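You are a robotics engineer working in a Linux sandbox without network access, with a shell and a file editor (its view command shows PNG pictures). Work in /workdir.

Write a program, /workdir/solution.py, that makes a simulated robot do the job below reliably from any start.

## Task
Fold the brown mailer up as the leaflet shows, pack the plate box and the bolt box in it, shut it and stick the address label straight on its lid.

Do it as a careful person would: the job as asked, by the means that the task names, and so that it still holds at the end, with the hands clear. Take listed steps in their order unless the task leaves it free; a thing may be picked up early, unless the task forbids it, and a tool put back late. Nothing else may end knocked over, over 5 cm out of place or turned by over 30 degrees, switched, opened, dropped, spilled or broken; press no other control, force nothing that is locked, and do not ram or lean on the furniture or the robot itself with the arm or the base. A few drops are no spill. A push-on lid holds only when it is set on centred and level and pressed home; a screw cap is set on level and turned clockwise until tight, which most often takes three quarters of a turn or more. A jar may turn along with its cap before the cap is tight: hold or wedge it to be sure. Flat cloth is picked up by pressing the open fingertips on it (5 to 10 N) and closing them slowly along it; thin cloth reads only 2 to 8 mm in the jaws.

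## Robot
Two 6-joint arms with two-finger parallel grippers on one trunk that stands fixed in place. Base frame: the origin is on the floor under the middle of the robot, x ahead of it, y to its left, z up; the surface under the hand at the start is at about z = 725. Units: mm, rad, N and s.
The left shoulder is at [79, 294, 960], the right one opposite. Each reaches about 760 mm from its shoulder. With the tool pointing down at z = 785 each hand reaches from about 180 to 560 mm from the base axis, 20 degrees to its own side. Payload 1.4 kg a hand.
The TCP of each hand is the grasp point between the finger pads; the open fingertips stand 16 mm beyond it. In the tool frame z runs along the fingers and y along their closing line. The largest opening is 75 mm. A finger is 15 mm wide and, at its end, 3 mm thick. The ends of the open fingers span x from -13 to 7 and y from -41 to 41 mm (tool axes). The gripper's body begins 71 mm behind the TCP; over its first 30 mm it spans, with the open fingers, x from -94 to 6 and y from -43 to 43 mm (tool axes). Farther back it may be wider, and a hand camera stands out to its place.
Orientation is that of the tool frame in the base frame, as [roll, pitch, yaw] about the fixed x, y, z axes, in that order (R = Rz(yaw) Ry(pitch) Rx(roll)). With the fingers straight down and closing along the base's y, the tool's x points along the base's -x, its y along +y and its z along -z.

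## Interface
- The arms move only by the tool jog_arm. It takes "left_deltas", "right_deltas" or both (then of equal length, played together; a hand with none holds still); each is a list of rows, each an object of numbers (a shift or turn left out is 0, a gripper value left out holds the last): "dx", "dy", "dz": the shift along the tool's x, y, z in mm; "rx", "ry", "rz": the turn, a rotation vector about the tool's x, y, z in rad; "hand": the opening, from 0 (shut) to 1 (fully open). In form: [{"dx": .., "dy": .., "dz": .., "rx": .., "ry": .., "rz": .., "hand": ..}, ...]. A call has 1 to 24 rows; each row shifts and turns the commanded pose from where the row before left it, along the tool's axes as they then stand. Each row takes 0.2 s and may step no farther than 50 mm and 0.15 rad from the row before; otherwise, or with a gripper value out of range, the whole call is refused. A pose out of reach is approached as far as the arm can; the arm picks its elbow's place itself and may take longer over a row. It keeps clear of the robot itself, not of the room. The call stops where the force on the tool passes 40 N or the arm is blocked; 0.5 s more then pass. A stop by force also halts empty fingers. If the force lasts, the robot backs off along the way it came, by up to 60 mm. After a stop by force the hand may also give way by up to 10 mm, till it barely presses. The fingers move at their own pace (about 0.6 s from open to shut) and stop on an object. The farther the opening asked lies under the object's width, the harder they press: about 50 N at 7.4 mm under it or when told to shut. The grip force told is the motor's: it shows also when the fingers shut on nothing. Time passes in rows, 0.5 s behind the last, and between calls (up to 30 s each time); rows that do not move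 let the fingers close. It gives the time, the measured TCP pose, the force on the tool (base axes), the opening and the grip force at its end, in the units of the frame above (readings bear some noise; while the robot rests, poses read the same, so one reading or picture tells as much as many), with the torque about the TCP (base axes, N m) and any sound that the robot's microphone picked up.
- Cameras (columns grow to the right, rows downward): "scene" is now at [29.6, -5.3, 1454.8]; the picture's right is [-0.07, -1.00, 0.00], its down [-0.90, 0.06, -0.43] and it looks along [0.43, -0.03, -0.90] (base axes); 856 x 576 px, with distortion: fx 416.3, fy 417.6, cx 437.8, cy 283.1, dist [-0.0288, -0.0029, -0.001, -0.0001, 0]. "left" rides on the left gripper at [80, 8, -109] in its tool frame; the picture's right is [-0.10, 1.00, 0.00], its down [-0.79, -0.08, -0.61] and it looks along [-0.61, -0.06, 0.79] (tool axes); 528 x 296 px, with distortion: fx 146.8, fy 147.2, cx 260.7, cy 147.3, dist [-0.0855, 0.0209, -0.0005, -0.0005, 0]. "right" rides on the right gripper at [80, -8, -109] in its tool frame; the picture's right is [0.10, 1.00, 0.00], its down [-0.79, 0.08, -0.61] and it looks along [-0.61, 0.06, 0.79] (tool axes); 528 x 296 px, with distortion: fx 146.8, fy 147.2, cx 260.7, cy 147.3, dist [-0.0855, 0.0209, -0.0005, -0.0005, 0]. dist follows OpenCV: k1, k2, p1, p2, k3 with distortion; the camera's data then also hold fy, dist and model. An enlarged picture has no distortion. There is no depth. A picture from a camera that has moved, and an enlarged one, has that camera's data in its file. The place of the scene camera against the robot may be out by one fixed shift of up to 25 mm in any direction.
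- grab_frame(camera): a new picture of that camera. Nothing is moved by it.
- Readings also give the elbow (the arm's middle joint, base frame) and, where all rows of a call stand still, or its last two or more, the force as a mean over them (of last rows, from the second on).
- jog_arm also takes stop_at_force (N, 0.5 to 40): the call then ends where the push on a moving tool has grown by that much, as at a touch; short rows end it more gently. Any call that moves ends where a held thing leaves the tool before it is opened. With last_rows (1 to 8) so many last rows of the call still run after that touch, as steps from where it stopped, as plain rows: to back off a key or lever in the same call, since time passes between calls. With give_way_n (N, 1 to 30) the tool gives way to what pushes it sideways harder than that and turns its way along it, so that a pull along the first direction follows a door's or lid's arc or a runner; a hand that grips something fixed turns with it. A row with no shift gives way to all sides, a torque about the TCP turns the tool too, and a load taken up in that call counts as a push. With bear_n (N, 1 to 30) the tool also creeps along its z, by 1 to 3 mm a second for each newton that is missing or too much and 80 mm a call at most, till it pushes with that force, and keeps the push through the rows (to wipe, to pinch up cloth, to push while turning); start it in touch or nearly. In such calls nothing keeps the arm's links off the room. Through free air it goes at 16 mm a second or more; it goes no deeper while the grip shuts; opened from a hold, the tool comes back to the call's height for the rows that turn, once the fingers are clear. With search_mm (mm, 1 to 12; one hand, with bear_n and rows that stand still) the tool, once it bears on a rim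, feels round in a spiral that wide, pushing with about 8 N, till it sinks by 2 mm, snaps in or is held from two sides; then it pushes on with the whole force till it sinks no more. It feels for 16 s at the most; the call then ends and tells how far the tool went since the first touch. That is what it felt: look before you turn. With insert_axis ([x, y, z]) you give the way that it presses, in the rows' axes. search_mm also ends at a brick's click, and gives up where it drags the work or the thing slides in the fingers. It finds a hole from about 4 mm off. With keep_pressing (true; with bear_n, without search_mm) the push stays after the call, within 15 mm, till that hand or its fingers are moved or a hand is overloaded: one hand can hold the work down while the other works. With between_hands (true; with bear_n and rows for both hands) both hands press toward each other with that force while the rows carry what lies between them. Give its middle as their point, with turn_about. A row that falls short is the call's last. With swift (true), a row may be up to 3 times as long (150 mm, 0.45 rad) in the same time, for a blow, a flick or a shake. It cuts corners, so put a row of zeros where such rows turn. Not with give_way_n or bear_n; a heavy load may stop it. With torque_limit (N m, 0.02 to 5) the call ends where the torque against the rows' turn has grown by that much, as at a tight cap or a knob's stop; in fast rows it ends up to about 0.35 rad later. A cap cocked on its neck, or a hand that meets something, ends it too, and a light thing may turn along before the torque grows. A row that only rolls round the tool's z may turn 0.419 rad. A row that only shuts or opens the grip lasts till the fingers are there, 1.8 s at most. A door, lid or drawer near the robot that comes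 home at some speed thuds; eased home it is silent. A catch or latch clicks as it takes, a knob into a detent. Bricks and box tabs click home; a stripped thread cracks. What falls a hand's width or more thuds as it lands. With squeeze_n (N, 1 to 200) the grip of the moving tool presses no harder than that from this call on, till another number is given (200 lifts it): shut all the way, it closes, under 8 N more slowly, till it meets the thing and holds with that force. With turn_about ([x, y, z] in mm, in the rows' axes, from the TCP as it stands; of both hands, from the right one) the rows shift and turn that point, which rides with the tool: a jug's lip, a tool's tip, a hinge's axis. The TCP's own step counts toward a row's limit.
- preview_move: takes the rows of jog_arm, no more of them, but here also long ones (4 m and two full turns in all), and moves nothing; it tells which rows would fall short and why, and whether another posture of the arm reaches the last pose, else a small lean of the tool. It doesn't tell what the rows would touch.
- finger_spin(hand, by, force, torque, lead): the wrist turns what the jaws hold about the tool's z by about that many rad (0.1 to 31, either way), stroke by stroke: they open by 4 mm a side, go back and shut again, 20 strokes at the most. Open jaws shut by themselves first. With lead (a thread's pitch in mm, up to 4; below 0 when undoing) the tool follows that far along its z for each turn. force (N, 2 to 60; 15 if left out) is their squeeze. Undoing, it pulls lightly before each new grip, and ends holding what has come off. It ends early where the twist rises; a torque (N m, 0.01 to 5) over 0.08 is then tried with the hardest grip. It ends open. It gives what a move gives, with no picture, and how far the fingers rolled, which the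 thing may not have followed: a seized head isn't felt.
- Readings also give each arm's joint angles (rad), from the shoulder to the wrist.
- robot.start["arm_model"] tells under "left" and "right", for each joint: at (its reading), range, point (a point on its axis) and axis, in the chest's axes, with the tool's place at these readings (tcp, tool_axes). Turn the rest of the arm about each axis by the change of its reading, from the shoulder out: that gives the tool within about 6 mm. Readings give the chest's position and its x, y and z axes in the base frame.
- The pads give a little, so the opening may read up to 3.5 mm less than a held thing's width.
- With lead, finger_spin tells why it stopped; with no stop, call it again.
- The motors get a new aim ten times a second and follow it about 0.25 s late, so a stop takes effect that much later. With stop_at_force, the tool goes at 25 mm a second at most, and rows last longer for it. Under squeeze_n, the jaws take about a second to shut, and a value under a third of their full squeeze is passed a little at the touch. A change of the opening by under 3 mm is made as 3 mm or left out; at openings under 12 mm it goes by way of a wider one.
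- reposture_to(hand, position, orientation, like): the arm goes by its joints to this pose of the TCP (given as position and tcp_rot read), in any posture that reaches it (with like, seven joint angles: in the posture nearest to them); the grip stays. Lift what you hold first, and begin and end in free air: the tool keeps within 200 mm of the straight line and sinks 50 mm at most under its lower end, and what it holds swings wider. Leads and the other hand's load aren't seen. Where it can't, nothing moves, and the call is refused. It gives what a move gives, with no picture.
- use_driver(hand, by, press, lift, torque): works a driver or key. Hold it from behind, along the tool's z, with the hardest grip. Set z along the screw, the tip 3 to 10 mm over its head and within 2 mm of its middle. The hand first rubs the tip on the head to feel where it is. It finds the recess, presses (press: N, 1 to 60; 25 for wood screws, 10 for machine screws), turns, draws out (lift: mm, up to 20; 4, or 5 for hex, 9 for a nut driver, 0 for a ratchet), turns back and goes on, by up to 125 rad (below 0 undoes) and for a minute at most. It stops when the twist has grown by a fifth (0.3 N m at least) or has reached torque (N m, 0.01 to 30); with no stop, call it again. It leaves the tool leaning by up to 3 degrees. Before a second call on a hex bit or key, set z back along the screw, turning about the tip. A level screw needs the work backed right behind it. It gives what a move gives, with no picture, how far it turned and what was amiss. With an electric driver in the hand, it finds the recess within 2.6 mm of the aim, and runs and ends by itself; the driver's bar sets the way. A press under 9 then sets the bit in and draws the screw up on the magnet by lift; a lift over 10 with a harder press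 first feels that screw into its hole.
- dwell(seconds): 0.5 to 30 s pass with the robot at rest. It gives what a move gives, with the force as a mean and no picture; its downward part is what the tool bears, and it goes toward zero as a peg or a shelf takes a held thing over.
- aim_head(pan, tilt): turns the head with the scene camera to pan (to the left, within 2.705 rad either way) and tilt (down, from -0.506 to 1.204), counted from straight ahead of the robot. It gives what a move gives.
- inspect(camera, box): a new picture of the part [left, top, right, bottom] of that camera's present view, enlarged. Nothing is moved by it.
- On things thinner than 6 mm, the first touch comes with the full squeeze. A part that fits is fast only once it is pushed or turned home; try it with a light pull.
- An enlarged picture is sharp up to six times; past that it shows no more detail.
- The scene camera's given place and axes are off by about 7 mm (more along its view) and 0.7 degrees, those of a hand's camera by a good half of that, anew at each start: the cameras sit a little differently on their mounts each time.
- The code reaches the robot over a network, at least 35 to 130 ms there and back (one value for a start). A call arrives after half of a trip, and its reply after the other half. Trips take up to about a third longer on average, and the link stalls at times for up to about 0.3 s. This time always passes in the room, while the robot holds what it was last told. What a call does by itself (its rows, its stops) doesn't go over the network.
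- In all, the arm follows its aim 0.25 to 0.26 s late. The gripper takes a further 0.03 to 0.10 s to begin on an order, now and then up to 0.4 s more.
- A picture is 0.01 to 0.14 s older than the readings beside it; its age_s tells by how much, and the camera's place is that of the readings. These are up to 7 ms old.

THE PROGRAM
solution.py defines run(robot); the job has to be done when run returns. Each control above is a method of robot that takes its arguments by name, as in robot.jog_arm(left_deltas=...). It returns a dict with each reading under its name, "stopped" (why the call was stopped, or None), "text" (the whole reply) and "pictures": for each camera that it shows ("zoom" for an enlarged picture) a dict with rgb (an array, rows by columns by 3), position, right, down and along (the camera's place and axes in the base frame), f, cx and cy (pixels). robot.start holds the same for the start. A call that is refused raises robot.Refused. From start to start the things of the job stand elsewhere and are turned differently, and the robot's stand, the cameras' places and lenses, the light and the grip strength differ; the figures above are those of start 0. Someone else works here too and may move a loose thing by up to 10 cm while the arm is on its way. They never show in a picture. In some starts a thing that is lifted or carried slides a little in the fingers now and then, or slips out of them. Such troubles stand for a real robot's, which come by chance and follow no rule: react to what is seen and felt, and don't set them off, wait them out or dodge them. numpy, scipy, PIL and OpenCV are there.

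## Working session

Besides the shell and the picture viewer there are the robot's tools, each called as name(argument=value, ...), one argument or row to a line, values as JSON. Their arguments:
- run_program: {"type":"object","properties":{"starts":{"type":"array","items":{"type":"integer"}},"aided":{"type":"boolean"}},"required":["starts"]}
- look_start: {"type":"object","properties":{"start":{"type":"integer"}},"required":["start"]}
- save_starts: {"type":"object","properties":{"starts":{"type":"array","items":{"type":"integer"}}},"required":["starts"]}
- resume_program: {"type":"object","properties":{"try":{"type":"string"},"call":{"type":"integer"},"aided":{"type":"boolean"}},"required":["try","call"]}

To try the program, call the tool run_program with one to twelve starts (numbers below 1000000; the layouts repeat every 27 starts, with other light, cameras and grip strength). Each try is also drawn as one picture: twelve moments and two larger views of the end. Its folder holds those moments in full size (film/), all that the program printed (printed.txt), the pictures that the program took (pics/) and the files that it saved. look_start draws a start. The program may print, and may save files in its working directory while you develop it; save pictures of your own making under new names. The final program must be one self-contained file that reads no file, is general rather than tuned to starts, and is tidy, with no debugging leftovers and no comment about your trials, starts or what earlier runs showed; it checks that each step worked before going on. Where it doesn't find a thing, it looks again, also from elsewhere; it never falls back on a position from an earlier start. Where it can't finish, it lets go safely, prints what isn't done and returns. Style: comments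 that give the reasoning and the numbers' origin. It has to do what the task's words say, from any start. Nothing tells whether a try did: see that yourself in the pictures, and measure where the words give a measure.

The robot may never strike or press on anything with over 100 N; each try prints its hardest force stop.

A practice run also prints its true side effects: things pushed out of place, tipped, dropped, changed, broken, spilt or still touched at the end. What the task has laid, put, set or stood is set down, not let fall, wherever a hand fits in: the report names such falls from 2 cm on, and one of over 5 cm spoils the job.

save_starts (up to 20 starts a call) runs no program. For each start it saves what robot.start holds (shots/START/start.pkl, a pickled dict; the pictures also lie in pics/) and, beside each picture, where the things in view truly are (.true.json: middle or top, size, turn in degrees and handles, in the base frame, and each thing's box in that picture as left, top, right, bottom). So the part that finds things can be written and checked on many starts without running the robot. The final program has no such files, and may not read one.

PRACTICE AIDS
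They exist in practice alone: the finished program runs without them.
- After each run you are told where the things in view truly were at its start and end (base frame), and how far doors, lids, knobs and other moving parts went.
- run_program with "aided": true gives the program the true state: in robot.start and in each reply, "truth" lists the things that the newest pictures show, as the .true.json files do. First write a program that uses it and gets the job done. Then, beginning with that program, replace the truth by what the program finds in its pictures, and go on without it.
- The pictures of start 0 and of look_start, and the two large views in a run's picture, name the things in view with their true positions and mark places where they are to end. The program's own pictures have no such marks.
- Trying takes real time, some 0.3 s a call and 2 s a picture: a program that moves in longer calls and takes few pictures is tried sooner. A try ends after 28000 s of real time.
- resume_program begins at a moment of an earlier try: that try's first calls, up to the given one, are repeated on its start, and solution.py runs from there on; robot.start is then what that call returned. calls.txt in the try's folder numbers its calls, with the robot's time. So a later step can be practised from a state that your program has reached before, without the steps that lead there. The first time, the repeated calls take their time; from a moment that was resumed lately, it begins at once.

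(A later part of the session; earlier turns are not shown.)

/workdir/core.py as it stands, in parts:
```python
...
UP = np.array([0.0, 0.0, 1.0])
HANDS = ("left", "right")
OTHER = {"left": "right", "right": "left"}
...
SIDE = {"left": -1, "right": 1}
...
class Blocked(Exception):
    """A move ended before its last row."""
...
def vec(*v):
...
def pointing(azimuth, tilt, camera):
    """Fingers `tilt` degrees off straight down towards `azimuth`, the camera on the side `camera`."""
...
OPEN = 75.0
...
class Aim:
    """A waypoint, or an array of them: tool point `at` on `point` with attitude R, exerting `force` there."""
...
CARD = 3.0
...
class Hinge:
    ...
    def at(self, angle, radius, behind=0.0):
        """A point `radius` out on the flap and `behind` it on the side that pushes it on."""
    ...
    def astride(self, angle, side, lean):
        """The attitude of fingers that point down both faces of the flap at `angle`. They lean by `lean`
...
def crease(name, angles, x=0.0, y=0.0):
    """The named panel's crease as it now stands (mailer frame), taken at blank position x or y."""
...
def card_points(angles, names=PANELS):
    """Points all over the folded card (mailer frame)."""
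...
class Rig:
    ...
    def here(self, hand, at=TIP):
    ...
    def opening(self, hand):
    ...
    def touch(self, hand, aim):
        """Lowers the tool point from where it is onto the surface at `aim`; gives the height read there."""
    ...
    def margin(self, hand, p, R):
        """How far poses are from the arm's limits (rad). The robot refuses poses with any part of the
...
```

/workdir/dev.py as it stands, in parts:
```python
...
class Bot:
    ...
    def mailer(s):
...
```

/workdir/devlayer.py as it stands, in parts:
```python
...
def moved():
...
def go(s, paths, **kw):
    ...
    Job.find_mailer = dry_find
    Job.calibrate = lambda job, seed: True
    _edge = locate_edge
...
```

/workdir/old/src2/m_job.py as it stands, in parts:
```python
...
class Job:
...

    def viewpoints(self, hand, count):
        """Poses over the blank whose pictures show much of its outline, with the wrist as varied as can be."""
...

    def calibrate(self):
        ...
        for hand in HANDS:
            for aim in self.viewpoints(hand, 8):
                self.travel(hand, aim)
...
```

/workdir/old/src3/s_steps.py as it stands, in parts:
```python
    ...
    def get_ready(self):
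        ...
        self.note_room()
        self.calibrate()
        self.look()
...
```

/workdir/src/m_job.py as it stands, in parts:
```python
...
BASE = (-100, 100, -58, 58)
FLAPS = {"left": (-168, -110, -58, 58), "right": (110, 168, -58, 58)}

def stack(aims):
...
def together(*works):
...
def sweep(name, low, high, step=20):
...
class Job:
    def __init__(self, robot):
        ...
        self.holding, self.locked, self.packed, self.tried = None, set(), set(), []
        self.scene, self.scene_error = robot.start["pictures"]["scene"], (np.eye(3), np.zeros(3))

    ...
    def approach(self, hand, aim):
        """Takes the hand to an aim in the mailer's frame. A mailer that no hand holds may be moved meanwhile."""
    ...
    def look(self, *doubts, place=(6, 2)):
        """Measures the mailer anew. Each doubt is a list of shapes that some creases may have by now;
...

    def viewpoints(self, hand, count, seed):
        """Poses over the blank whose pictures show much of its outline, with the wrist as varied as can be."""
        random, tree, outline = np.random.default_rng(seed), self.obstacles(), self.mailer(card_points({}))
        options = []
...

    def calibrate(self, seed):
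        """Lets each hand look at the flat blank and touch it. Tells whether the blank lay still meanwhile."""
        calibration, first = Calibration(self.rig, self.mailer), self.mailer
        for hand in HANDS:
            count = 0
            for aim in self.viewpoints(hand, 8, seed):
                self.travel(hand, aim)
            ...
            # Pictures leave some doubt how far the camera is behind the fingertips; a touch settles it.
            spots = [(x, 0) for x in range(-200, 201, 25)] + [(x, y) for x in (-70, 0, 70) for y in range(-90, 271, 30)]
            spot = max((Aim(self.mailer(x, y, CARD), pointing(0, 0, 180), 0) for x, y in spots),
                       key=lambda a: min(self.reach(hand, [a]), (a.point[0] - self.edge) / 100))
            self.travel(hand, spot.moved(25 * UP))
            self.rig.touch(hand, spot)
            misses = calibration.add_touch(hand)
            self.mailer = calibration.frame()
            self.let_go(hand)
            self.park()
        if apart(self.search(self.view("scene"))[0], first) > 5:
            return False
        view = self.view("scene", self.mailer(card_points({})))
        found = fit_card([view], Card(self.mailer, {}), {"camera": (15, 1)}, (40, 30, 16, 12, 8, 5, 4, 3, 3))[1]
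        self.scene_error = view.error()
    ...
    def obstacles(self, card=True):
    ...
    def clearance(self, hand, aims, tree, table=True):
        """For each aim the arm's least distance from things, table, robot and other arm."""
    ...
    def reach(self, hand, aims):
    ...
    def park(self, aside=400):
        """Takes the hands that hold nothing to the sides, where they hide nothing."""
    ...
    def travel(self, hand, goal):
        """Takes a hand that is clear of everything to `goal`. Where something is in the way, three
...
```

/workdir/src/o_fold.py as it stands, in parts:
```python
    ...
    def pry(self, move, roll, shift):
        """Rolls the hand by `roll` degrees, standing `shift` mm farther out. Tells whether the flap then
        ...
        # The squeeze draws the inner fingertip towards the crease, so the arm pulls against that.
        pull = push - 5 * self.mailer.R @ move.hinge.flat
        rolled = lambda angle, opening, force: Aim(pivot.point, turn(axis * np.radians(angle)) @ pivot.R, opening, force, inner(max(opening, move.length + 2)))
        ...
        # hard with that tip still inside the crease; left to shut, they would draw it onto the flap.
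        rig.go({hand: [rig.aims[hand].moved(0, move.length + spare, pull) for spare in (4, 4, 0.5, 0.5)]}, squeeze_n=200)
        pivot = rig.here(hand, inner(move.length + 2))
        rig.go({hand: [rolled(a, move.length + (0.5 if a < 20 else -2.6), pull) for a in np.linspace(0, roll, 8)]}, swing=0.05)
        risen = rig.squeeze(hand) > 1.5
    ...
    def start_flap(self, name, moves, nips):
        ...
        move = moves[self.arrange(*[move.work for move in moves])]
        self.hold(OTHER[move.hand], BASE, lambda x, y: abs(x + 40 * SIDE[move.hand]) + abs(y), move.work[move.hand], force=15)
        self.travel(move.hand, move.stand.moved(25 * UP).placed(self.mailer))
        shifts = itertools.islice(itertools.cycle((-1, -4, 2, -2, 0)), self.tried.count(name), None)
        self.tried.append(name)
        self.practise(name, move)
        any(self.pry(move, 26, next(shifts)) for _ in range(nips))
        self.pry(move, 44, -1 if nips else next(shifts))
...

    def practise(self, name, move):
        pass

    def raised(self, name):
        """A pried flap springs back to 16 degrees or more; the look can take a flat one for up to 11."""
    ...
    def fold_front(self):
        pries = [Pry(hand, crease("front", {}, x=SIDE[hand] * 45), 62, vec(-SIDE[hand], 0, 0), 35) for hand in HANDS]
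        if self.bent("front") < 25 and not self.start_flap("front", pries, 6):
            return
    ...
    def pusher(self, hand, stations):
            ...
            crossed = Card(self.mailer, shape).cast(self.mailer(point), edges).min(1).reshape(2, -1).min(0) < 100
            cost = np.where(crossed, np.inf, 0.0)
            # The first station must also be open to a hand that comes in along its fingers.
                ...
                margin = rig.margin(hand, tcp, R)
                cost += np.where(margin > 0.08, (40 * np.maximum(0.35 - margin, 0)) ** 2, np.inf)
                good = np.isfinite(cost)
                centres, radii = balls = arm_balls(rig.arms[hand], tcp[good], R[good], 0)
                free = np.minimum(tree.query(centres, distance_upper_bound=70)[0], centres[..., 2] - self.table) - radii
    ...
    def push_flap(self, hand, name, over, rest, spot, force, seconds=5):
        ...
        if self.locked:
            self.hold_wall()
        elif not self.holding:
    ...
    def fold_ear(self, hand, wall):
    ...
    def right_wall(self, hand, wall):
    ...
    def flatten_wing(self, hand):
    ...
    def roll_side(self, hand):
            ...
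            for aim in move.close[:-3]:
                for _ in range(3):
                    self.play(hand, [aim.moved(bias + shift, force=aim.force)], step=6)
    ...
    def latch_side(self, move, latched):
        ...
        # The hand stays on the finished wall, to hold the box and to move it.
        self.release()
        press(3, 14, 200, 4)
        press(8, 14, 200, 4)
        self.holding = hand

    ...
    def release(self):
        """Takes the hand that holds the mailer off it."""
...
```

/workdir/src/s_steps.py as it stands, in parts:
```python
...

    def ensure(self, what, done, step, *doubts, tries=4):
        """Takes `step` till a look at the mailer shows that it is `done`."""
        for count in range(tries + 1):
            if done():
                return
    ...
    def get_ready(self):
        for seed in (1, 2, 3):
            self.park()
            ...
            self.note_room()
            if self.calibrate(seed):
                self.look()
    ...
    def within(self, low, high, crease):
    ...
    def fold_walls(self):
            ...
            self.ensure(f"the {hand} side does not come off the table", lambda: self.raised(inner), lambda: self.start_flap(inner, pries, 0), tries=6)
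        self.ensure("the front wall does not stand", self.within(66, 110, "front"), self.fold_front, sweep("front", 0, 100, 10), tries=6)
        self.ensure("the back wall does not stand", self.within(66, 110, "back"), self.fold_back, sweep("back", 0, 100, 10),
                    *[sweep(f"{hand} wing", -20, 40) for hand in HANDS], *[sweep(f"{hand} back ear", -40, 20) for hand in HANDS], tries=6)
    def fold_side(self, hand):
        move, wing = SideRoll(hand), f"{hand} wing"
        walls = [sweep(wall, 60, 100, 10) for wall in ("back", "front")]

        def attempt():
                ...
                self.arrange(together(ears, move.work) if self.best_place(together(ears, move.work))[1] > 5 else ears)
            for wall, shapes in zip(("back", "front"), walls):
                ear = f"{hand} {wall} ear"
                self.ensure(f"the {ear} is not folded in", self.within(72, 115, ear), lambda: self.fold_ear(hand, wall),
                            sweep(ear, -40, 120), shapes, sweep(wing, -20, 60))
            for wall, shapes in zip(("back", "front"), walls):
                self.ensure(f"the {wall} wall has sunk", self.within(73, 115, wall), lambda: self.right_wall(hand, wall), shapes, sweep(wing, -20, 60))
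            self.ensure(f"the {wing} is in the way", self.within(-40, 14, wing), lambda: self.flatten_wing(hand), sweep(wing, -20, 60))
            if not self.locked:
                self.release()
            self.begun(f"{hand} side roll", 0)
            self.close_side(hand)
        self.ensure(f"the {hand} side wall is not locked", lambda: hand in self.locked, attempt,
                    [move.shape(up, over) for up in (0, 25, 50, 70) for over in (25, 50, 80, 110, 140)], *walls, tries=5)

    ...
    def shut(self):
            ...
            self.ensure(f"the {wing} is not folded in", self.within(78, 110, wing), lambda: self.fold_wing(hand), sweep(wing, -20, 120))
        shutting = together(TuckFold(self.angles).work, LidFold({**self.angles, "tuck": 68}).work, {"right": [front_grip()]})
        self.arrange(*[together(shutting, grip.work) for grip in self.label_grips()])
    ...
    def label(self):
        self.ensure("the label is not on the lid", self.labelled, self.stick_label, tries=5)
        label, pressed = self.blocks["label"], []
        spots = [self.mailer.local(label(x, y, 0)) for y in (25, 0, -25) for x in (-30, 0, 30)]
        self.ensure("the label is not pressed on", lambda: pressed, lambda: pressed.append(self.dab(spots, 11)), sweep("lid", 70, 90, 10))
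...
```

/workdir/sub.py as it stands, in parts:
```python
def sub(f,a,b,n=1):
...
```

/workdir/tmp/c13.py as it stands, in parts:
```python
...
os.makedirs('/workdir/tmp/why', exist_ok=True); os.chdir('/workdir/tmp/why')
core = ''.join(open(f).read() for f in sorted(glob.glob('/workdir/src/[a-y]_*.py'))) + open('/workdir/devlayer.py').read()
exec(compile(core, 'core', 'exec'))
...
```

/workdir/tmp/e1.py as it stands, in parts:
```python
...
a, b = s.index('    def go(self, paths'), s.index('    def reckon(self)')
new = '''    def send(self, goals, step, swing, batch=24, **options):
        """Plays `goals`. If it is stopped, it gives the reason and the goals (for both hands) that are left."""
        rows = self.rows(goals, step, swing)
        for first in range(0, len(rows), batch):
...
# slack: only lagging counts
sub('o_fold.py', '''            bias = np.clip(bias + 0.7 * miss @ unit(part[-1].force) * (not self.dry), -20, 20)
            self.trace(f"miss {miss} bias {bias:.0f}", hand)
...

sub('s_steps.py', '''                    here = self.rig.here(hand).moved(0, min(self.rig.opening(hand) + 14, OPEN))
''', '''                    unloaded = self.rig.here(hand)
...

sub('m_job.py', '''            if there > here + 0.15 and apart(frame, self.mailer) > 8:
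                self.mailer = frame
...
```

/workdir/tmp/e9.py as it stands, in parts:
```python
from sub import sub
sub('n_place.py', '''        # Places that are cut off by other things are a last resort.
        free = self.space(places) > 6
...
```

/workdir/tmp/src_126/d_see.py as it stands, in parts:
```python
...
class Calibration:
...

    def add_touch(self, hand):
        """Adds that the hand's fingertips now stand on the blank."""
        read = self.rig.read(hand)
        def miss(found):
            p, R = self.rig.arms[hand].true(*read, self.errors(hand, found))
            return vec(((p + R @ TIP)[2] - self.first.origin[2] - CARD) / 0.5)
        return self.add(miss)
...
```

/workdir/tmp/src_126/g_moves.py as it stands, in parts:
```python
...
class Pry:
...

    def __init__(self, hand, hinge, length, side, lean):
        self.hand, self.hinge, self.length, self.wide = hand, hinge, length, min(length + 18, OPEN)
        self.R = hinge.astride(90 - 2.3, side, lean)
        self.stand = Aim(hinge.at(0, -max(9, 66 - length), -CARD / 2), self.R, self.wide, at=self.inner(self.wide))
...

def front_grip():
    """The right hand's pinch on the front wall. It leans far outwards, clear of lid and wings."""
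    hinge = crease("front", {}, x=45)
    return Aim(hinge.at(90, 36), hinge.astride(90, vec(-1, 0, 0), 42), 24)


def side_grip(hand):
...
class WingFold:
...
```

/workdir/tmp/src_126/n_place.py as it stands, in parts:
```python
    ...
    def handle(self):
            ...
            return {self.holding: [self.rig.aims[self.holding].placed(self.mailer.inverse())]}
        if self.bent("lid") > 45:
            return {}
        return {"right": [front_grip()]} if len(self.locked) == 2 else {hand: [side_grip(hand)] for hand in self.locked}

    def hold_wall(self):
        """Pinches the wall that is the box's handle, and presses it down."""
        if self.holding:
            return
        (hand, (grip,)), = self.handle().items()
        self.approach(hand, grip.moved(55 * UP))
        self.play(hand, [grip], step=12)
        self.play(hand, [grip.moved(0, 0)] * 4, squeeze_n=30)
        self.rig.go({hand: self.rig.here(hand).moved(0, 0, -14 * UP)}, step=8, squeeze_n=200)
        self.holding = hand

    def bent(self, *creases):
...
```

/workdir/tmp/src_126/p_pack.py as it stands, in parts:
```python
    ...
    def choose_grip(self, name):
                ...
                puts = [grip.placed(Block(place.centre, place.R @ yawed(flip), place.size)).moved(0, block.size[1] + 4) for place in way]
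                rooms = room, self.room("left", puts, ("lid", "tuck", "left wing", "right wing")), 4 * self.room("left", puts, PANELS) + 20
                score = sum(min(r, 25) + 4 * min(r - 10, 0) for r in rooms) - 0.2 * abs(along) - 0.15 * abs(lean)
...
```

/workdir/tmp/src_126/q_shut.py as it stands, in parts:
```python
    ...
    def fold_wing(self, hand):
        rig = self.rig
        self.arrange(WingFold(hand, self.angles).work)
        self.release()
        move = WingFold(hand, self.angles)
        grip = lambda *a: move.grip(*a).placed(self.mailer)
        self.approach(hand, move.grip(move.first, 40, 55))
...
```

```bash
cd /workdir && sed -n '/^1[5-8][0-9][0-9]s/,$p' runs/126_start25/verbose.txt | grep -vE "^\s+travel|true/seen" | sed -n '/bolt box packed/,$p' | cut -c1-190 | head -70; cat tmp/nud.py
```

```text
== 1644s bolt box packed
 arrange from [424 135] -93 worth [-15 -20 -27 -11 -37 -18] to [410 120] -55 worth 26
 route cost 16 space 60
1666s travel:1521 r e[2 0 1] F[-1 2 1] w24/0 
 approach 0.52
 search 0.38 [428 186 725] -94
 search 0.38 [427 186 725] -94
1668s hold_wall:1678 r e[0 1 4] F[1 0 1] w24/0 
1671s hold_wall:1679 r e[-0 0 2] F[-1 0 -0] w3/32 | front=89
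1674s hold_wall:1680 r e[4 -1 -4] F[1 -1 16] w2/51 
1678s drag:1793 r e[-1 -0 3] F[0 0 3] w3/51 | M[414 119 726]-58
1680s drag:1794 r e[0 1 1] F[-2 1 15] w3/51 
 look share 0.66 moved [4 4] -2.2
 arranged [416 119] -57 worth [-198 24 -169 25 -152 -19]
1684s release:2084 r e[-1 -0 1] F[-1 -2 0] w24/0 
1686s let_go:1585 r e[-3 -3 -5] F[0 -4 1] w24/0 
1690s travel:1521 r e[-1 2 -1] F[2 1 0] w24/0 
 grip bolt box (-30, 180, 0, 0) [28 20 28]
1697s travel:1521 l e[-4 -0 1] F[-2 -4 -0] w72/0 
1698s settle:516 l e[-4 -0 1] F[-2 -2 -0] w72/0 
1698s settle:516 l e[-3 2 2] F[-1 -3 0] w72/0 
1699s settle:516 l e[-2 2 -0] F[1 2 -0] w72/0 
1700s settle:516 l e[-2 0 -1] F[-2 -5 0] w72/0 
 hover [35 -4 0] -0.4 share 0.88
1702s pick:2222 l e[-1 3 6] F[-1 -2 1] w72/0 
1705s pick:2223 l e[-1 2 1] F[0 1 1] w49/17 
1706s put_in:2239 l e[-6 -4 -11] F[2 4 -1] w49/17 
1715s travel:1521 l e[-4 -1 -0] F[0 1 -0] w49/18 
 approach 0.67
 held [75 -0 127] [70 11 114] [0 -2 0] share 0.90
1717s settle:516 l e[-4 -0 0] F[-1 0 -1] w49/18 
1718s settle:516 l e[-7 -2 -3] F[-1 1 0] w49/17 
1718s settle:516 l e[-7 -0 -3] F[-1 0 -2] w49/17 
1719s settle:516 l e[-4 -1 -3] F[2 2 -1] w49/17 
1722s put_in:2253 l e[-4 -2 1] F[0 -1 2] w49/17 | Louter=34
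1723s put_in:2256 l e[-2 -3 2] F[-0 -0 1] w56/0 | front=87
1726s put_in:2258 l e[-2 -3 -4] F[0 0 -2] w56/0 
1732s travel:1521 l e[-0 1 0] F[1 1 1] w56/0 | Louter=40 Ltop=18
 look share 0.74 moved [0 1] 0.7
 sight bolt box scene [407 98 737] -56.9 local [13 -19 12] -0.1
== 1732s left wing folded in
 arrange from [416 119] -57 worth [-53] to [420 127] -77 worth 26
 route cost 8 space 60
1741s travel:1521 r e[1 -1 0] F[-1 -3 -0] w24/0 
 approach 0.57
 search 0.23 [419 181 725] -61
 search 0.17 [398 222 725] -146
1743s hold_wall:1678 r e[1 0 2] F[0 0 0] w24/0 
1746s hold_wall:1679 r e[0 -1 0] F[-1 0 1] w3/31 | front=90
1748s hold_wall:1680 r e[3 -1 -2] F[0 2 15] w2/51 
1751s drag:1793 r e[2 2 2] F[2 0 5] w2/51 | Rtop=93 M[420 125 726]-75
1753s drag:1794 r e[4 -0 -1] F[1 -0 16] w2/51 
 look share 0.62 moved [2 1] 1.9
 arranged [421 125] -75 worth [24]
1757s release:2084 r e[-1 1 2] F[-0 -1 0] w23/0 
1759s let_go:1585 r e[1 -2 -3] F[0 2 0] w23/0 
1763s travel:1521 r e[0 3 1] F[0 -0 0] w23/0 
1766s travel:1521 l e[-3 0 1] F[0 -1 -1] w40/0 
 approach 0.49
 search 0.24 [414 176 725] -81
 search 0.08 [586 212 725] 109
1768s settle:516 l e[-2 2 3] F[0 -1 -0] w40/0 
1769s settle:516 l e[-1 1 3] F[-1 -0 1] w40/0 
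1770s fold_wing:2310 l e[-0 0 3] F[-1 -1 1] w2/51 | back=87 Lwing=14
1775s fold_wing:2312 l e[18 11 5] F[2 -0 1] w2/52 | back=84 Lwing=28 Louter=42 lid=-2 M[602 217 727]41
1785s fold_wing:2315 l e[-1 1 -4] F[-1 0 -1] w36/0 | back=89 Lwing=-2 M[578 234 726]31
1788s travel:1521 l e[1 -0 -1] F[1 -1 -1] w36/0 
 look share 0.08 moved [8 -6] 1.3
 search 0.09 [740 -643 725] -13
 search 0.37 [559 225 725] 32
job.rig.go = lambda *a, **k: None
notes = []
Job.note = lambda s, *t: notes.append(' '.join(map(str, t)))
job.holding = 'right'
job.angles['back'] = 66
out = []
for spot in (('left wing', -128, 195), ('left wing', -110, 200), ('left wing', -108, 160), ('lid', -85, 200), ('lid', -85, 150), ('back', -92, 112)):
    notes.clear()
    def station(angle, behind, force):
        shape = {**job.angles, 'back': angle}
        point, normal = outside(shape, *spot, behind)
        return point, force * normal, shape
    job.pusher('left', [station(66, 18, 1e-3)] + [station(a, 0, 1) for a in np.linspace(71, 96, 4)])
    out.append(notes[0].split()[2] + ':' + notes[0].split()[-1])
print(job.mailer.origin[:2], round(float(job.mailer.yaw)), *out)
```

```bash
cd /workdir && cat > tmp/e2.py <<'E'
from sub import sub
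# calibration touch
sub('m_job.py', '''            spots = [(x, 0) for x in range(-200, 201, 25)] + [(x, y) for x in (-70, 0, 70) for y in range(-90, 271, 30)]
            spot = max((Aim(self.mailer(x, y, CARD), pointing(0, 0, 180), 0) for x, y in spots),
                       key=lambda a: min(self.reach(hand, [a]), (a.point[0] - self.edge) / 100))
            self.travel(hand, spot.moved(25 * UP))
            self.rig.touch(hand, spot)
            misses = calibration.add_touch(hand)
''', '''            spot = self.touch_spot(hand)
            self.travel(hand, spot.moved(25 * UP))
            self.rig.touch(hand, spot)
            misses = calibration.add_touch(hand, spot.point[2])
''')
sub('m_job.py', '''    def calibrate(self, seed):
        """Lets each hand look at the flat blank and touch it. Tells whether the blank lay still meanwhile."""
        calibration, first = Calibration(self.rig, self.mailer), self.mailer
''', '''    def touch_spot(self, hand):
        """Where the hand reaches the blank best; if it hardly does, a spot on the bare table near it."""
        spots = [(x, 0, CARD) for x in range(-200, 201, 25)] + [(x, y, CARD) for x in (-70, 0, 70) for y in range(-90, 271, 30)]
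        spots += [(x, y, 0) for x in range(-450, 451, 50) for y in range(-350, 551, 50)]
        aims = [Aim(self.mailer(*spot), pointing(0, 0, 180), 0) for spot in spots]
        bare = np.array([spot[2] == 0 for spot in spots])
        room = np.minimum(100 * self.rig.margin(hand, *stack(aims)), [aim.point[0] - self.edge - 15 for aim in aims])
        free = np.minimum(self.clearance(hand, aims, self.obstacles(), table=False), self.obstacles().query([aim.point for aim in aims])[0] - 25)
        return aims[np.where(bare, np.minimum(np.minimum(room, free + 10), 20) - np.linalg.norm(spots, axis=1) / 100, room).argmax()]

    def calibrate(self):
        """Lets each hand look at the flat blank and touch it. Tells whether the blank lay still meanwhile."""
        calibration, first = Calibration(self.rig, self.mailer), self.mailer
''')
sub('m_job.py', 'self.viewpoints(hand, 8, seed)', 'self.viewpoints(hand, 8)')
sub('m_job.py', 'def viewpoints(self, hand, count, seed):', 'def viewpoints(self, hand, count):')
sub('m_job.py', 'random, tree, outline = np.random.default_rng(seed), self.obstacles(), self.mailer(card_points({}))', 'random, tree, outline = self.random, self.obstacles(), self.mailer(card_points({}))')
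sub('m_job.py', '''        self.scene, self.scene_error = robot.start''', '''        self.random = np.random.default_rng(1)
        self.scene, self.scene_error = robot.start''')
sub('s_steps.py', 'for seed in (1, 2, 3):', 'for _ in range(3):')
sub('s_steps.py', 'self.calibrate(seed)', 'self.calibrate()')
sub('devlayer.py', 'lambda job, seed: True', 'lambda job: True')
sub('d_see.py', '''    def add_touch(self, hand):
        """Adds that the hand's fingertips now stand on the blank."""''', '''    def add_touch(self, hand, height):
        """Adds that the hand's fingertips now stand at this height."""''')
sub('d_see.py', '[2] - self.first.origin[2] - CARD) / 0.5)', '[2] - height) / 0.5)')
# pry
sub('g_moves.py', '''    def __init__(self, hand, hinge, length, side, lean):
        self.hand, self.hinge, self.length, self.wide = hand, hinge, length, min(length + 18, OPEN)
''', '''    def __init__(self, hand, hinge, length, side, lean, stiff=False):
        self.hand, self.hinge, self.length, self.wide = hand, hinge, length, min(length + 18, OPEN)
        # The arm's pull on the edge (N), and by how much the jaws are told to stay wider than the flap.
        self.pull, self.spare = (9, -2.6) if stiff else (5, 0.5)
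''')
sub('o_fold.py', 'pull = push - 5 * self.mailer.R', 'pull = push - move.pull * self.mailer.R')
sub('o_fold.py', 'move.length + spare, pull) for spare in (4, 4, 0.5, 0.5)]', 'move.length + move.spare + more, pull) for more in (3.5, 3.5, 0, 0)]')
sub('o_fold.py', '(0.5 if a < 20 else -2.6)', '(move.spare if a < 20 else -2.6)')
sub('o_fold.py', '''move.work[move.hand], force=15)
        self.travel''', '''move.work[move.hand],
                  [{name: angle} for angle in (12, 30, 55)], force=18)
        self.travel''')
sub('o_fold.py', '''        self.practise(name, move)
''', '')
sub('o_fold.py', '''    def practise(self, name, move):
        pass

''', '')
sub('o_fold.py', '''        pries = [Pry(hand, crease("front", {}, x=SIDE[hand] * 45), 62, vec(-SIDE[hand], 0, 0), 35) for hand in HANDS]
''', '''        # A pry that has failed twice is left to the other hand, where that has room for it.
        pries = [Pry(hand, crease("front", {}, x=SIDE[hand] * 45), 62, vec(-SIDE[hand], 0, 0), 35, True) for hand in HANDS]
        pries = [pry for pry in pries if self.tried.count(("front", pry.hand)) < 2 and self.best_place(pry.work)[1] > 5] or pries
''')
sub('o_fold.py', '''        self.tried.append(name)
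''', '''        self.tried += [name, (name, move.hand)]
''')
# pusher
sub('o_fold.py', 'cost = np.where(crossed, np.inf, 0.0)', 'cost = 2e4 * crossed')
sub('o_fold.py', '''                cost += np.where(margin > 0.08, (40 * np.maximum(0.35 - margin, 0)) ** 2, np.inf)
                good = np.isfinite(cost)
''', '''                cost += (40 * np.maximum(0.35 - margin, 0)) ** 2 + 2e5 * np.maximum(0.08 - margin, 0)
                good = cost < cost.min() + 2e4
''')
# walls
sub('s_steps.py', '''    def ensure(self, what, done, step, *doubts, tries=4):
        """Takes `step` till a look at the mailer shows that it is `done`."""
        for count in range(tries + 1):
            if done():''', '''    def ensure(self, what, done, step, *doubts, tries=4, anyway=False):
        """Takes `step` till a look at the mailer shows that it is `done`; with `anyway` at least once."""
        for count in range(tries + 1):
            if (count or not anyway) and done():''')
sub('s_steps.py', '''        walls = [sweep(wall, 60, 100, 10) for wall in ("back", "front")]
''', '''        # A wall that leans out is seen edge-on, and looks like one that leans in; but none springs back to over 85.
        walls = {wall: sweep(wall, 55, 85, 10) for wall in ("back", "front")}
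''')
sub('s_steps.py', '''            for wall, shapes in zip(("back", "front"), walls):
                ear = f"{hand} {wall} ear"
                self.ensure(f"the {ear} is not folded in", self.within(72, 115, ear), lambda: self.fold_ear(hand, wall),
                            sweep(ear, -40, 120), shapes, sweep(wing, -20, 60))
            for wall, shapes in zip(("back", "front"), walls):
                self.ensure(f"the {wall} wall has sunk", self.within(73, 115, wall), lambda: self.right_wall(hand, wall), shapes, sweep(wing, -20, 60))
            self.ensure(f"the {wing} is in the way", self.within(-40, 14, wing), lambda: self.flatten_wing(hand), sweep(wing, -20, 60))
            if not self.locked:
                self.release()
''', '''            for wall, shapes in walls.items():
                ear = f"{hand} {wall} ear"
                self.ensure(f"the {ear} is not folded in", self.within(72, 115, ear), lambda: self.fold_ear(hand, wall),
                            sweep(ear, -40, 120), shapes, sweep(wing, -20, 60))
            self.ensure(f"the {wing} is in the way", self.within(-40, 18, wing), lambda: self.flatten_wing(hand), sweep(wing, -20, 60), walls["back"])
            if not self.locked:
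                # Pushing ears and wing makes the walls sink, till the first side holds them.
                for wall, shapes in walls.items():
                    self.ensure(f"the {wall} wall has sunk", self.within(73, 115, wall), lambda: self.right_wall(hand, wall), shapes, sweep(wing, -20, 60),
                                anyway=self.bent(wall) < 78)
                self.release()
''')
sub('s_steps.py', '*walls, tries=5)', '*walls.values(), tries=5)')
sub('s_steps.py', '''self.within(66, 110, "front"), self.fold_front, sweep("front", 0, 100, 10)''', '''self.within(66, 110, "front"), self.fold_front, sweep("front", 0, 80, 10)''')
sub('s_steps.py', '''self.fold_back, sweep("back", 0, 100, 10)''', '''self.fold_back, sweep("back", 0, 80, 10)''')
sub('s_steps.py', '''        label, pressed = self.blocks["label"], []
''', '''        label = self.blocks["label"]
''')
# handles
sub('g_moves.py', '''def front_grip():
    """The right hand's pinch on the front wall. It leans far outwards, clear of lid and wings."""
    hinge = crease("front", {}, x=45)
    return Aim(hinge.at(90, 36), hinge.astride(90, vec(-1, 0, 0), 42), 24)
''', '''def front_grip(hand):
    """A pinch on the front wall. It leans far outwards, clear of lid and wings."""
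    hinge = crease("front", {}, x=45 * SIDE[hand])
    return Aim(hinge.at(90, 36), hinge.astride(90, vec(-SIDE[hand], 0, 0), 42), 24)
''')
sub('s_steps.py', '[front_grip()]', '[front_grip("right")]')
sub('n_place.py', '''        if self.bent("lid") > 45:
            return {}
        return {"right": [front_grip()]} if len(self.locked) == 2 else {hand: [side_grip(hand)] for hand in self.locked}

    def hold_wall(self):
        """Pinches the wall that is the box's handle, and presses it down."""
        if self.holding:
            return
        (hand, (grip,)), = self.handle().items()
        self.approach(hand, grip.moved(55 * UP))
        self.play(hand, [grip], step=12)
        self.play(hand, [grip.moved(0, 0)] * 4, squeeze_n=30)
        self.rig.go({hand: self.rig.here(hand).moved(0, 0, -14 * UP)}, step=8, squeeze_n=200)
        self.holding = hand
''', '''        grips = [(hand, front_grip(hand)) for hand in ("right", "left") if len(self.locked) == 2] + [(hand, side_grip(hand)) for hand in sorted(self.locked)]
        for hand, grip in grips * int(self.bent("lid") < 45):
            if self.room(hand, [grip, grip.moved(55 * UP)], LID) > 3:
                return {hand: [grip]}
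        return {}

    def hold_wall(self, hand, grip=None):
        """Lets the hand pinch a wall of the box and press it down."""
        if self.holding == hand and self.rig.aims[hand].opening < 10:
            return
        self.release()
        grip = grip or (front_grip if len(self.locked) == 2 else side_grip)(hand)
        self.approach(hand, grip.moved(55 * UP))
        self.play(hand, [grip], step=12)
        self.play(hand, [grip.moved(0, 0)] * 4, squeeze_n=30)
        if self.rig.opening(hand) < 1 and not self.dry:
            raise Blocked("the wall is not between the fingers")
        # A force at the root of the fingers bends the wrist less than one at their tips.
        self.rig.go({hand: self.rig.here(hand, vec(6, 0, -25)).moved(0, 0, -14 * UP)}, step=8, squeeze_n=200)
        self.holding = hand
''')
sub('n_place.py', '''        self.park()
        self.hold_wall()
        rig, hand = self.rig, self.holding
        held = rig.aims[hand]
''', '''        self.park()
        rig, ((hand, (grip,)),) = self.rig, self.handle().items()
        self.hold_wall(hand, grip)
        held = rig.aims[hand]
''')
sub('m_job.py', '''FLAPS = {''', '''LID = ("lid", "tuck", "left wing", "right wing")
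FLAPS = {''')
sub('p_pack.py', '("lid", "tuck", "left wing", "right wing")', 'LID')
sub('p_pack.py', 'self.hold_wall()', 'self.hold_wall("right")')
sub('q_shut.py', 'self.hold_wall()', 'self.hold_wall("right")', 0)
sub('o_fold.py', 'self.hold_wall()', 'self.hold_wall(OTHER[hand])', 0)
sub('p_pack.py', '''        self.release()
        held, flip = self.pick(name)
''', '''        self.release()
        self.look()
        held, flip = self.pick(name)
''')
sub('q_shut.py', '''        self.arrange(WingFold(hand, self.angles).work)
        self.release()
        move = WingFold(hand, self.angles)
''', '''        self.arrange(together(WingFold(hand, self.angles).work, {OTHER[hand]: [front_grip(OTHER[hand])]}))
        # Its own weight does not keep the box from turning along with the wing.
        self.hold_wall(OTHER[hand])
        self.look()
        move = WingFold(hand, self.angles)
''')
E
PYTHONPATH=. python3 tmp/e2.py; cat src/r_label.py; grep -n "hold_wall\|front_grip" src/*.py
```

```text
    # ------------------------------------------------------------ labelling

    def label_grips(self):
        """The right hand's best grips on the label where it lies."""
        feeder, options = Frame(self.blocks["label"].centre, self.blocks["label"].yaw), []
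        tree = cKDTree(np.vstack([cloud for name, cloud in self.things.items() if name != "label"]))
        # Leaning farther towards their slanted edge, the fingers would stand on the lid before the label lies.
        for corner, lean, flip in itertools.product((1, -1), range(-15, 46, 15), (0, 180)):
            lean = -lean if flip else lean
            grip = LabelGrip(corner, lean, flip)
            aims = [a.placed(feeder) for a in (*grip.hooking(), *grip.peeling())]
            room = min(100 * self.reach("right", aims), self.clearance("right", aims, tree).min() + 16)
            # A corner from which the label would not peel comes last.
            options.append((min(room, 15) - 0.05 * abs(lean - 20 * corner) - 6 * self.tried.count(corner), grip))
        options.sort(key=lambda option: -option[0])
        self.note("label grips", *[f"{s:.0f}:{g.corner}/{g.lean}/{g.flip}" for s, g in options[:6]])
        return [grip for score, grip in options if score > options[0][0] - 5]

    def take_label(self, grip):
        rig, hand, block = self.rig, "right", self.blocks["label"]
        feeder = Frame(block.centre, block.yaw)
        hover, *hook = grip.hooking()
        self.travel(hand, hover.placed(feeder))
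        mend = rig.settle(hand, hover.placed(feeder))
        view = self.view(hand)
        seen, matched, whole = fit_block(view, "label", block, (8, 8, 2, 0, 0, 4))
        self.note(f"hover {(seen.centre - block.centre) * 10} {seen.yaw - block.yaw:.1f} share {matched:.2f} {whole:.2f}")
        self.seen_block(view, seen)
        if matched < 0.7:
            raise Blocked("the label has been moved")
        feeder = Frame(seen.centre, seen.yaw)
        self.tried.append(grip.corner)
        rig.go({hand: [mend(a.placed(feeder)) for a in hook]}, step=5)
        self.trace("hooked", hand)
        rig.go({hand: [mend(grip.pinching(PEEL, w).placed(feeder)) for w in np.r_[np.linspace(hover.opening, 0, 8), 0, 0]]}, squeeze_n=200)
        self.trace("pinched", hand)
        for aim in grip.peeling():
            rig.go({hand: mend(aim.placed(feeder))}, step=4)
            # A label that holds on keeps the soft arm back.
            self.note(f"peel lag {feeder.local(rig.tip(hand, aim.at)) - aim.point}")
            if np.linalg.norm(rig.tip(hand, aim.at) - feeder(aim.point)) > 22:
                rig.go({hand: [mend(grip.pinching(PEEL, w).placed(feeder)) for w in (0, 20, 20)]}, step=6)
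                raise Blocked("the label does not peel")
        self.trace("peeled", hand)
        del self.things["label"]

    def dab(self, points, force, meanwhile=lambda: None):
        """Presses on each of the points (mailer frame) with a shut fingertip of the left hand. It draws
        towards the front as it does so: a push the other way lets the tuck jump out."""
        rig, tree, push = self.rig, self.obstacles(card=False), self.mailer.R @ vec(0, -2.5, -force)

        def room(aims):
            # The robot keeps the commanded poses apart, too.
            pressed = Aim(*rig.arms["left"].command(aims[0].moved(0, force=push)), 0, at=np.zeros(3))
            aims = [aim.moved(up * UP) for aim in aims for up in (0, 50)] + [pressed]
            return min(100 * self.reach("left", aims), 30, self.clearance("left", aims, tree).min() + 10) - 30 * aims[0].R[2, 2]
        aims = max(([Aim(p, R, 0, at=fingertip(R, UP, -2)).placed(self.mailer) for p in points] for R in ATTITUDES if R[2, 2] < -0.85), key=room)
        self.note(f"dab room {room(aims):.0f} {aims[0].R[:, 2] * 10}")
        self.approach("left", aims[0].moved(35 * UP).placed(self.mailer.inverse()))
        mend = rig.settle("left", aims[0].moved(15 * UP))
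        for aim in map(mend, aims):
            rig.go({"left": [aim.moved(12 * UP), aim, aim.moved(0, force=-6 * UP)] + [aim.moved(0, force=push)] * 3}, step=10)
            meanwhile()
            self.let_go("left", 12)
        self.let_go("left", 25)

    def overlook(self, block):
        """Puts the left hand's camera over the block's face, so tilted that it sees that just past the fingers."""
        rig, slants = self.rig, block.R[:, 2] @ ATTITUDES
        aims = [Aim(block(x, 15, 190), R, 0, at=rig.mounts["left"]) for x in (0, -25)
                for R in ATTITUDES[(np.abs(slants[:, :2] - (0.2, 0)) < (0.06, 0.2)).all(1) & (slants[:, 2] < 0)]]
        room = np.minimum(self.clearance("left", aims, self.obstacles()), 100 * rig.margin("left", *stack(aims)))
        self.note(f"overlook {len(aims)} room {room.max():.0f}")
        self.travel("left", aims[room.argmax()])

    def lay_label(self, grip):
        rig, hand, held, hover = self.rig, "right", grip.held(), grip.laying()[0]
        # A label cannot be put back, so the hand follows a box that is moved meanwhile.
        for _ in range(3):
            with contextlib.suppress(Blocked):
                self.carry(hand, held, hover.moved(LABEL_SPOT + 15 * UP))
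                break
            self.review(place=(10, 4))
        spot = Frame(self.mailer(LABEL_SPOT), self.mailer.yaw)
        mend = rig.settle(hand, hover.placed(spot))
        # The label sticks at the first touch, so it is set straight in the air, by its far part. It sags
        # there, which looks like a turn unless it is seen along the way that it will unbend.
        strip = Block(spot(0, 22, 30), spot.R @ turn(vec(-np.radians(SLOPE) / 2, 0, 0)), SIZES["label"] - vec(0, 44, 0))
        self.overlook(strip)
        for _ in range(4):
            rig.wait(0.5)
            view = self.view("left")
            found = fit_card([view], Card(self.mailer, self.angles), {"camera": (4, 1)}, (10, 8, 5, 4, 3))[1]
            seen, _, whole = fit_block(view, "label on card", strip, (15, 15, 12, 15, 5, 8), (24, 20, 12, 8, 5, 3, 2, 2))
            shift, spin = (seen(0, -22, 0) - strip(0, -22, 0)) * (1 - UP), np.degrees(seen.R[:, 0] @ strip.R[:, 1])
            self.note(f"rests {shift @ spot.R * 10} {spin:.1f} z {seen.centre[2] - spot.origin[2]:.0f} share {whole:.2f} card {share(found):.2f}")
            self.seen_block(view, seen)
            self.trace("rests", hand)
            if whole < 0.25 and not self.sight(["label"]) and not self.contains(self.blocks["label"]):
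                raise Blocked("the label is not in the hand")
            if whole < 0.25 or abs(spin) < 1.2 and np.linalg.norm(shift) < 8:
                break
            spot = Frame(spot.origin - shift, spot.yaw - spin)
            mend = rig.settle(hand, hover.placed(spot))
        aims = [mend(aim.placed(spot)) for aim in grip.laying() + [grip.pinching(SLOPE, 20)]]
        rig.go({hand: aims[1:5]}, step=4)
        self.trace("laid", hand)

        def withdraw():
            self.trace("pinned", hand)
            rig.go({hand: [aims[-1]] * 3})
            self.trace("open", hand)
            rig.go({hand: [aims[-1].moved(a.point - aims[4].point) for a in aims[5:-1]]}, step=5)
            self.trace("away", hand)
        # The glue holds on to the finger too, so the other hand pins the label to the lid meanwhile.
        self.dab([LABEL_SPOT + vec(10 * grip.corner, 18, 0)], 11, withdraw)

    def stick_label(self):
        self.survey(["label"])
        grips = self.label_grips()
        grip = grips[self.arrange(*[grip.work for grip in grips])]
        self.note("grip", grip.corner, grip.lean, grip.flip)
        self.take_label(grip)
        self.lay_label(grip)

    def labelled(self):
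        self.survey(["label"])
        return self.contains(self.blocks["label"])
src/g_moves.py:147:def front_grip(hand):
src/n_place.py:139:        grips = [(hand, front_grip(hand)) for hand in ("right", "left") if len(self.locked) == 2] + [(hand, side_grip(hand)) for hand in sorted(self.locked)]
src/n_place.py:145:    def hold_wall(self, hand, grip=None):
src/n_place.py:150:        grip = grip or (front_grip if len(self.locked) == 2 else side_grip)(hand)
src/n_place.py:267:        self.hold_wall(hand, grip)
src/o_fold.py:147:            self.hold_wall(OTHER[hand])
src/o_fold.py:186:            self.hold_wall(OTHER[hand])
src/p_pack.py:179:            self.hold_wall("right")
src/q_shut.py:6:        self.arrange(together(WingFold(hand, self.angles).work, {OTHER[hand]: [front_grip(OTHER[hand])]}))
src/q_shut.py:8:        self.hold_wall(OTHER[hand])
src/q_shut.py:23:        self.hold_wall("right")
src/q_shut.py:38:        self.hold_wall("right")
src/s_steps.py:149:        shutting = together(TuckFold(self.angles).work, LidFold({**self.angles, "tuck": 68}).work, {"right": [front_grip("right")]})
```

```bash
cd /workdir && grep -n "def locked_shape" -A12 src/b_mailer.py; sed -n '/^def likeliest/,/^class Map/p' src/d_see.py; grep -vE "^\s+travel" runs/126_start5/verbose.txt | sed -n '/^14[3-9][0-9]s/,$p' | cut -c1-200 | head -60
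```

```text
73:def locked_shape(hands):
74-    return {f"{hand} {name}": angle for hand in hands for name, angle in (("outer", 90.0), ("top", 88.0), ("inner", 92.0))}
75-
76-
77-def crease(name, angles, x=0.0, y=0.0):
78-    """The named panel's crease as it now stands (mailer frame), taken at blank position x or y."""
79-    parent, point, way, _ = PANELS[name]
80-    R, t = panel_poses(angles)[parent]
81-    return Hinge(R @ vec(point[0] or x, point[1] or y, 0) + t, R @ vec(*way, 0), R @ UP)
82-
83-
84-def outside(angles, panel, x, y, behind=0.0):
85-    """Where the blank's point x, y lies on the panel's outer face (or `behind` it), and the inward normal."""
def likeliest(view, card, shapes):
    """The card in that of the `shapes` (angles of the same creases) which explains the view best."""
    best, carried = (-np.inf,), CARRIES[:, [NAMES.index(name) for name in shapes[0]]].any(1)
    slack = {name: 8 if name in shapes[0] else 4 for name in np.array(NAMES)[carried]}
    for shape in [{}] + shapes:
        fitted, found, _ = fit_card([view], Card(card.frame, {**card.angles, **shape}), slack, (24, 14, 8, 4, 4))
        # A chance edge lies at about 0.4 of all places; the shape that was expected wins a draw.
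        best = max(best, ((found - 0.5).sum() + 2 * (not shape), fitted), key=lambda b: b[0])
    return best[1]


class Map:
1432s travel:1521 l e[7 2 -1] F[1 -2 16] w9/48 r e[-1 3 -1] F[-0 -0 0] w0/44 
 look share 0.83 moved [-0 -1] -0.3
 true/seen Linner=101/92! Ltop=79/88! Rbe=96/94 | err [-2 -5] -0.2
== 1432s right front ear folded
 pusher cost 59 140/39/-138 131/52/-133 131/52/-133 131/52/-133 131/52/-133 131/52/-133 131/52/-133 131/52/-133 131/52/-133 131/52/-133 138/65/-127 152/65/-113 166/65/-100 166/65/-100
1438s travel:1521 l e[7 2 -1] F[1 -1 16] w9/48 r e[0 3 2] F[1 -2 2] w0/43 
1440s push_flap:1967 l e[7 2 -1] F[1 -2 16] w9/48 r e[1 -1 1] F[1 -1 2] w0/43 
1441s track:1814 l e[7 1 -1] F[1 -2 14] w9/48 r e[-1 -4 -0] F[0 -1 -0] w0/42 | Rfe=23
1443s track:1814 l e[7 1 -1] F[0 -2 16] w9/48 r e[-1 -4 0] F[1 -1 1] w0/43 | Rfe=67 M[446 166 729]-88
1444s track:1814 l e[7 2 -1] F[1 -1 17] w9/48 r e[-0 -0 1] F[2 -0 -1] w0/43 | Rfe=106
1446s track:1814 l e[7 2 -1] F[1 -2 16] w9/48 r e[-3 -3 2] F[1 -1 1] w0/43 | Rfe=151
1447s track:1814 l e[7 2 -1] F[0 -1 16] w9/47 r e[0 -1 -0] F[0 2 -2] w0/43 | Rfe=154
1458s push_flap:1970 l e[6 2 -1] F[0 -0 17] w9/48 r e[-1 -0 -1] F[-0 2 -1] w0/43 | Rfe=91
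1462s travel:1521 l e[6 2 -1] F[1 -0 17] w9/48 r e[-2 0 -4] F[-1 -1 -1] w0/43 
 look share 0.88 moved [-1 0] -0.2
 true/seen Linner=101/92! Rfe=91/90 | err [-2 -6] -0.4
== 1462s right side roll
 arranged [442 160] -89 worth [24]
1470s travel:1521 l e[6 2 -1] F[1 1 16] w9/48 r e[2 3 2] F[0 0 -0] w0/43 
 look share 0.84 moved [-0 1] -0.1
 true/seen Linner=101/92! | err [-2 -6] -0.5
1472s roll_side:1996 l e[6 2 -1] F[1 1 17] w9/48 r e[3 -1 -1] F[2 -1 1] w0/43 
1474s track:1814 l e[7 1 -1] F[-1 -1 17] w9/48 r e[-1 2 0] F[3 -0 0] w0/43 | Rinner=36 Router=18 Rtop=11
1476s track:1814 l e[7 2 -1] F[0 -0 16] w9/48 r e[-5 2 8] F[2 0 1] w37/0 | Router=52
1477s track:1814 l e[6 2 -1] F[-0 1 18] w9/48 r e[-2 -4 1] F[2 -2 1] w74/0 | Rinner=28 Router=84 Rtop=7
1478s track:1814 l e[6 2 -1] F[2 0 16] w9/48 r e[2 -5 -9] F[1 0 3] w74/0 | Rinner=42 Router=90 Rtop=18
1480s track:1814 l e[6 2 -1] F[2 0 17] w9/48 r e[4 -4 -6] F[2 -1 3] w75/0 | Rtop=32
1481s roll_side:2006 l e[6 2 -1] F[2 -2 16] w9/48 r e[ 6 -5 -10] F[-1 1 3] w56/0 | Rinner=44 Rtop=50
1482s roll_side:2006 l e[6 2 -1] F[2 -2 18] w9/48 r e[ 7 -9 -13] F[0 -0 2] w56/1 
1483s roll_side:2006 l e[6 2 -1] F[2 -2 16] w9/48 r e[ 8 -10 -16] F[0 -0 1] w56/0 
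1484s roll_side:2006 l e[6 2 -1] F[2 -2 17] w9/48 r e[ 6 -10 -13] F[0 -2 2] w53/1 | Rtop=57
1484s roll_side:2006 l e[6 2 -1] F[2 -2 18] w9/48 r e[ 4 -9 -13] F[1 -1 2] w53/1 
1485s roll_side:2006 l e[6 2 -1] F[1 -2 18] w9/48 r e[ 3 -9 -13] F[0 1 2] w53/0 
1486s roll_side:2006 l e[6 2 -1] F[1 -2 17] w9/48 r e[ 3 -9 -11] F[1 -0 3] w48/0 | Rtop=64
1488s roll_side:2006 l e[6 2 -1] F[1 -1 18] w9/48 r e[2 -8 -8] F[1 -1 3] w43/1 | Rtop=71 M[445 167 726]-89
1489s roll_side:2006 l e[6 2 -1] F[1 -2 18] w9/48 r e[1 -7 -6] F[2 -1 2] w38/0 | Rtop=80
1490s roll_side:2016 l e[5 2 -1] F[3 -1 18] w9/48 r e[-2 0 11] F[2 -3 4] w18/6 | Rbe=91 Rinner=62 Rtop=98 M[447 169 727]-87
1493s latch_side:2036 l e[5 2 -1] F[2 -1 16] w9/49 r e[-0 -0 -2] F[2 -2 8] w17/32 | Rinner=66 Rtop=95
1495s latch_side:2039 l e[5 2 -1] F[3 -1 18] w9/48 r e[-5 -0 -2] F[2 -1 10] w19/13 
1497s latch_side:2039 l e[5 2 -1] F[2 -2 17] w9/48 r e[-5 -1 -3] F[0 -1 15] w20/13 
1499s latch_side:2039 l e[5 2 -1] F[3 -2 16] w9/48 r e[-5 -1 -3] F[1 -3 20] w20/13 
1500s latch_side:2039 l e[5 2 -1] F[2 -0 16] w9/48 r e[-6 -0 -1] F[1 -2 20] w20/13 
1502s latch_side:2046 l e[5 2 -1] F[3 -1 15] w9/48 r e[-4 -1 -2] F[1 -4 22] w19/20 
1504s latch_side:2046 l e[5 2 -1] F[1 -1 16] w9/48 r e[-7 1 -0] F[4 -5 21] w21/23 | Rbe=93 Rfe=93 Rinner=67
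1505s latch_side:2046 l e[5 2 -1] F[2 -1 17] w9/48 r e[-10 0 -1] F[6 -6 20] w23/28 | Rtop=93
1507s latch_side:2046 l e[5 2 -2] F[1 -1 17] w9/48 r e[-13 1 -1] F[4 -5 21] w26/24 
1508s latch_side:2046 l e[5 2 -2] F[2 -1 16] w9/49 r e[-16 0 -1] F[6 -6 20] w28/27 | Rinner=70
1510s latch_side:2046 l e[5 3 -2] F[2 -1 16] w9/49 r e[-18 0 -2] F[4 -5 22] w31/26 | Rtop=91
1513s latch_side:2039 l e[5 2 -1] F[2 -3 19] w9/48 r e[-8 2 -8] F[-3 1 7] w26/4 | Rbe=90 Rfe=90 Rinner=78 Rtop=86
1515s latch_side:2039 l e[5 2 -1] F[2 -0 16] w9/48 r e[-7 -1 -4] F[2 -3 15] w26/8 | Rinner=80
1517s latch_side:2039 l e[5 2 -2] F[1 -1 16] w9/48 r e[-7 -1 -2] F[0 -3 20] w26/9 
1518s latch_side:2046 l e[5 2 -2] F[1 -2 17] w9/48 r e[-3 -1 -1] F[0 -0 24] w20/29 | Rinner=89 Rtop=79
1520s stopped in row 4 (right hand): the arm was blocked; the commanded pose is now the measured one
 STOP l F[1 2 -2] T[-0 -1 0] q[ 5 33 0 140 -39 97 4] m0.62 r F[-0 -1 5] T[3 3 3] q[51 55 0 85 1 125 39] m0.93 {'squeeze_n': 32}
1536s heard: click, click stopped in row 17 (right hand): the arm was blocked; the commanded pose is now the measured one
 STOP l F[1 5 -1] T[-5 4 -3] q[ 4 33 0 139 -38 97 4] m0.62 r F[-2 -4 3] T[11 -2 8] q[51 58 0 79 6 125 38] m0.92 {'squeeze_n': 32}
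1552s latch_side:2051 l e[3 -0 0] F[-1 0 2] w9/49 r e[-12 -5 -8] F[-4 -0 16] w22/0 | Rtop=91 M[450 185 727]-87
1554s let_go:1585 l e[-13 -18 -25] F[ 5 3 -13] w10/54 | Ltop=77 Rinner=85 Rtop=95 M[435 204 750]-84
1558s stopped in row 16 (left hand): the arm was blocked; the commanded pose is now the measured one
 STOP l F[2 -1 -8] T[15 0 4] q[-18 5 0 111 49 99 -10] m0.51 r F[-4 -2 7] T[-3 5 -1] q[57 49 0 84 -21 104 47] m1.07 {}
```

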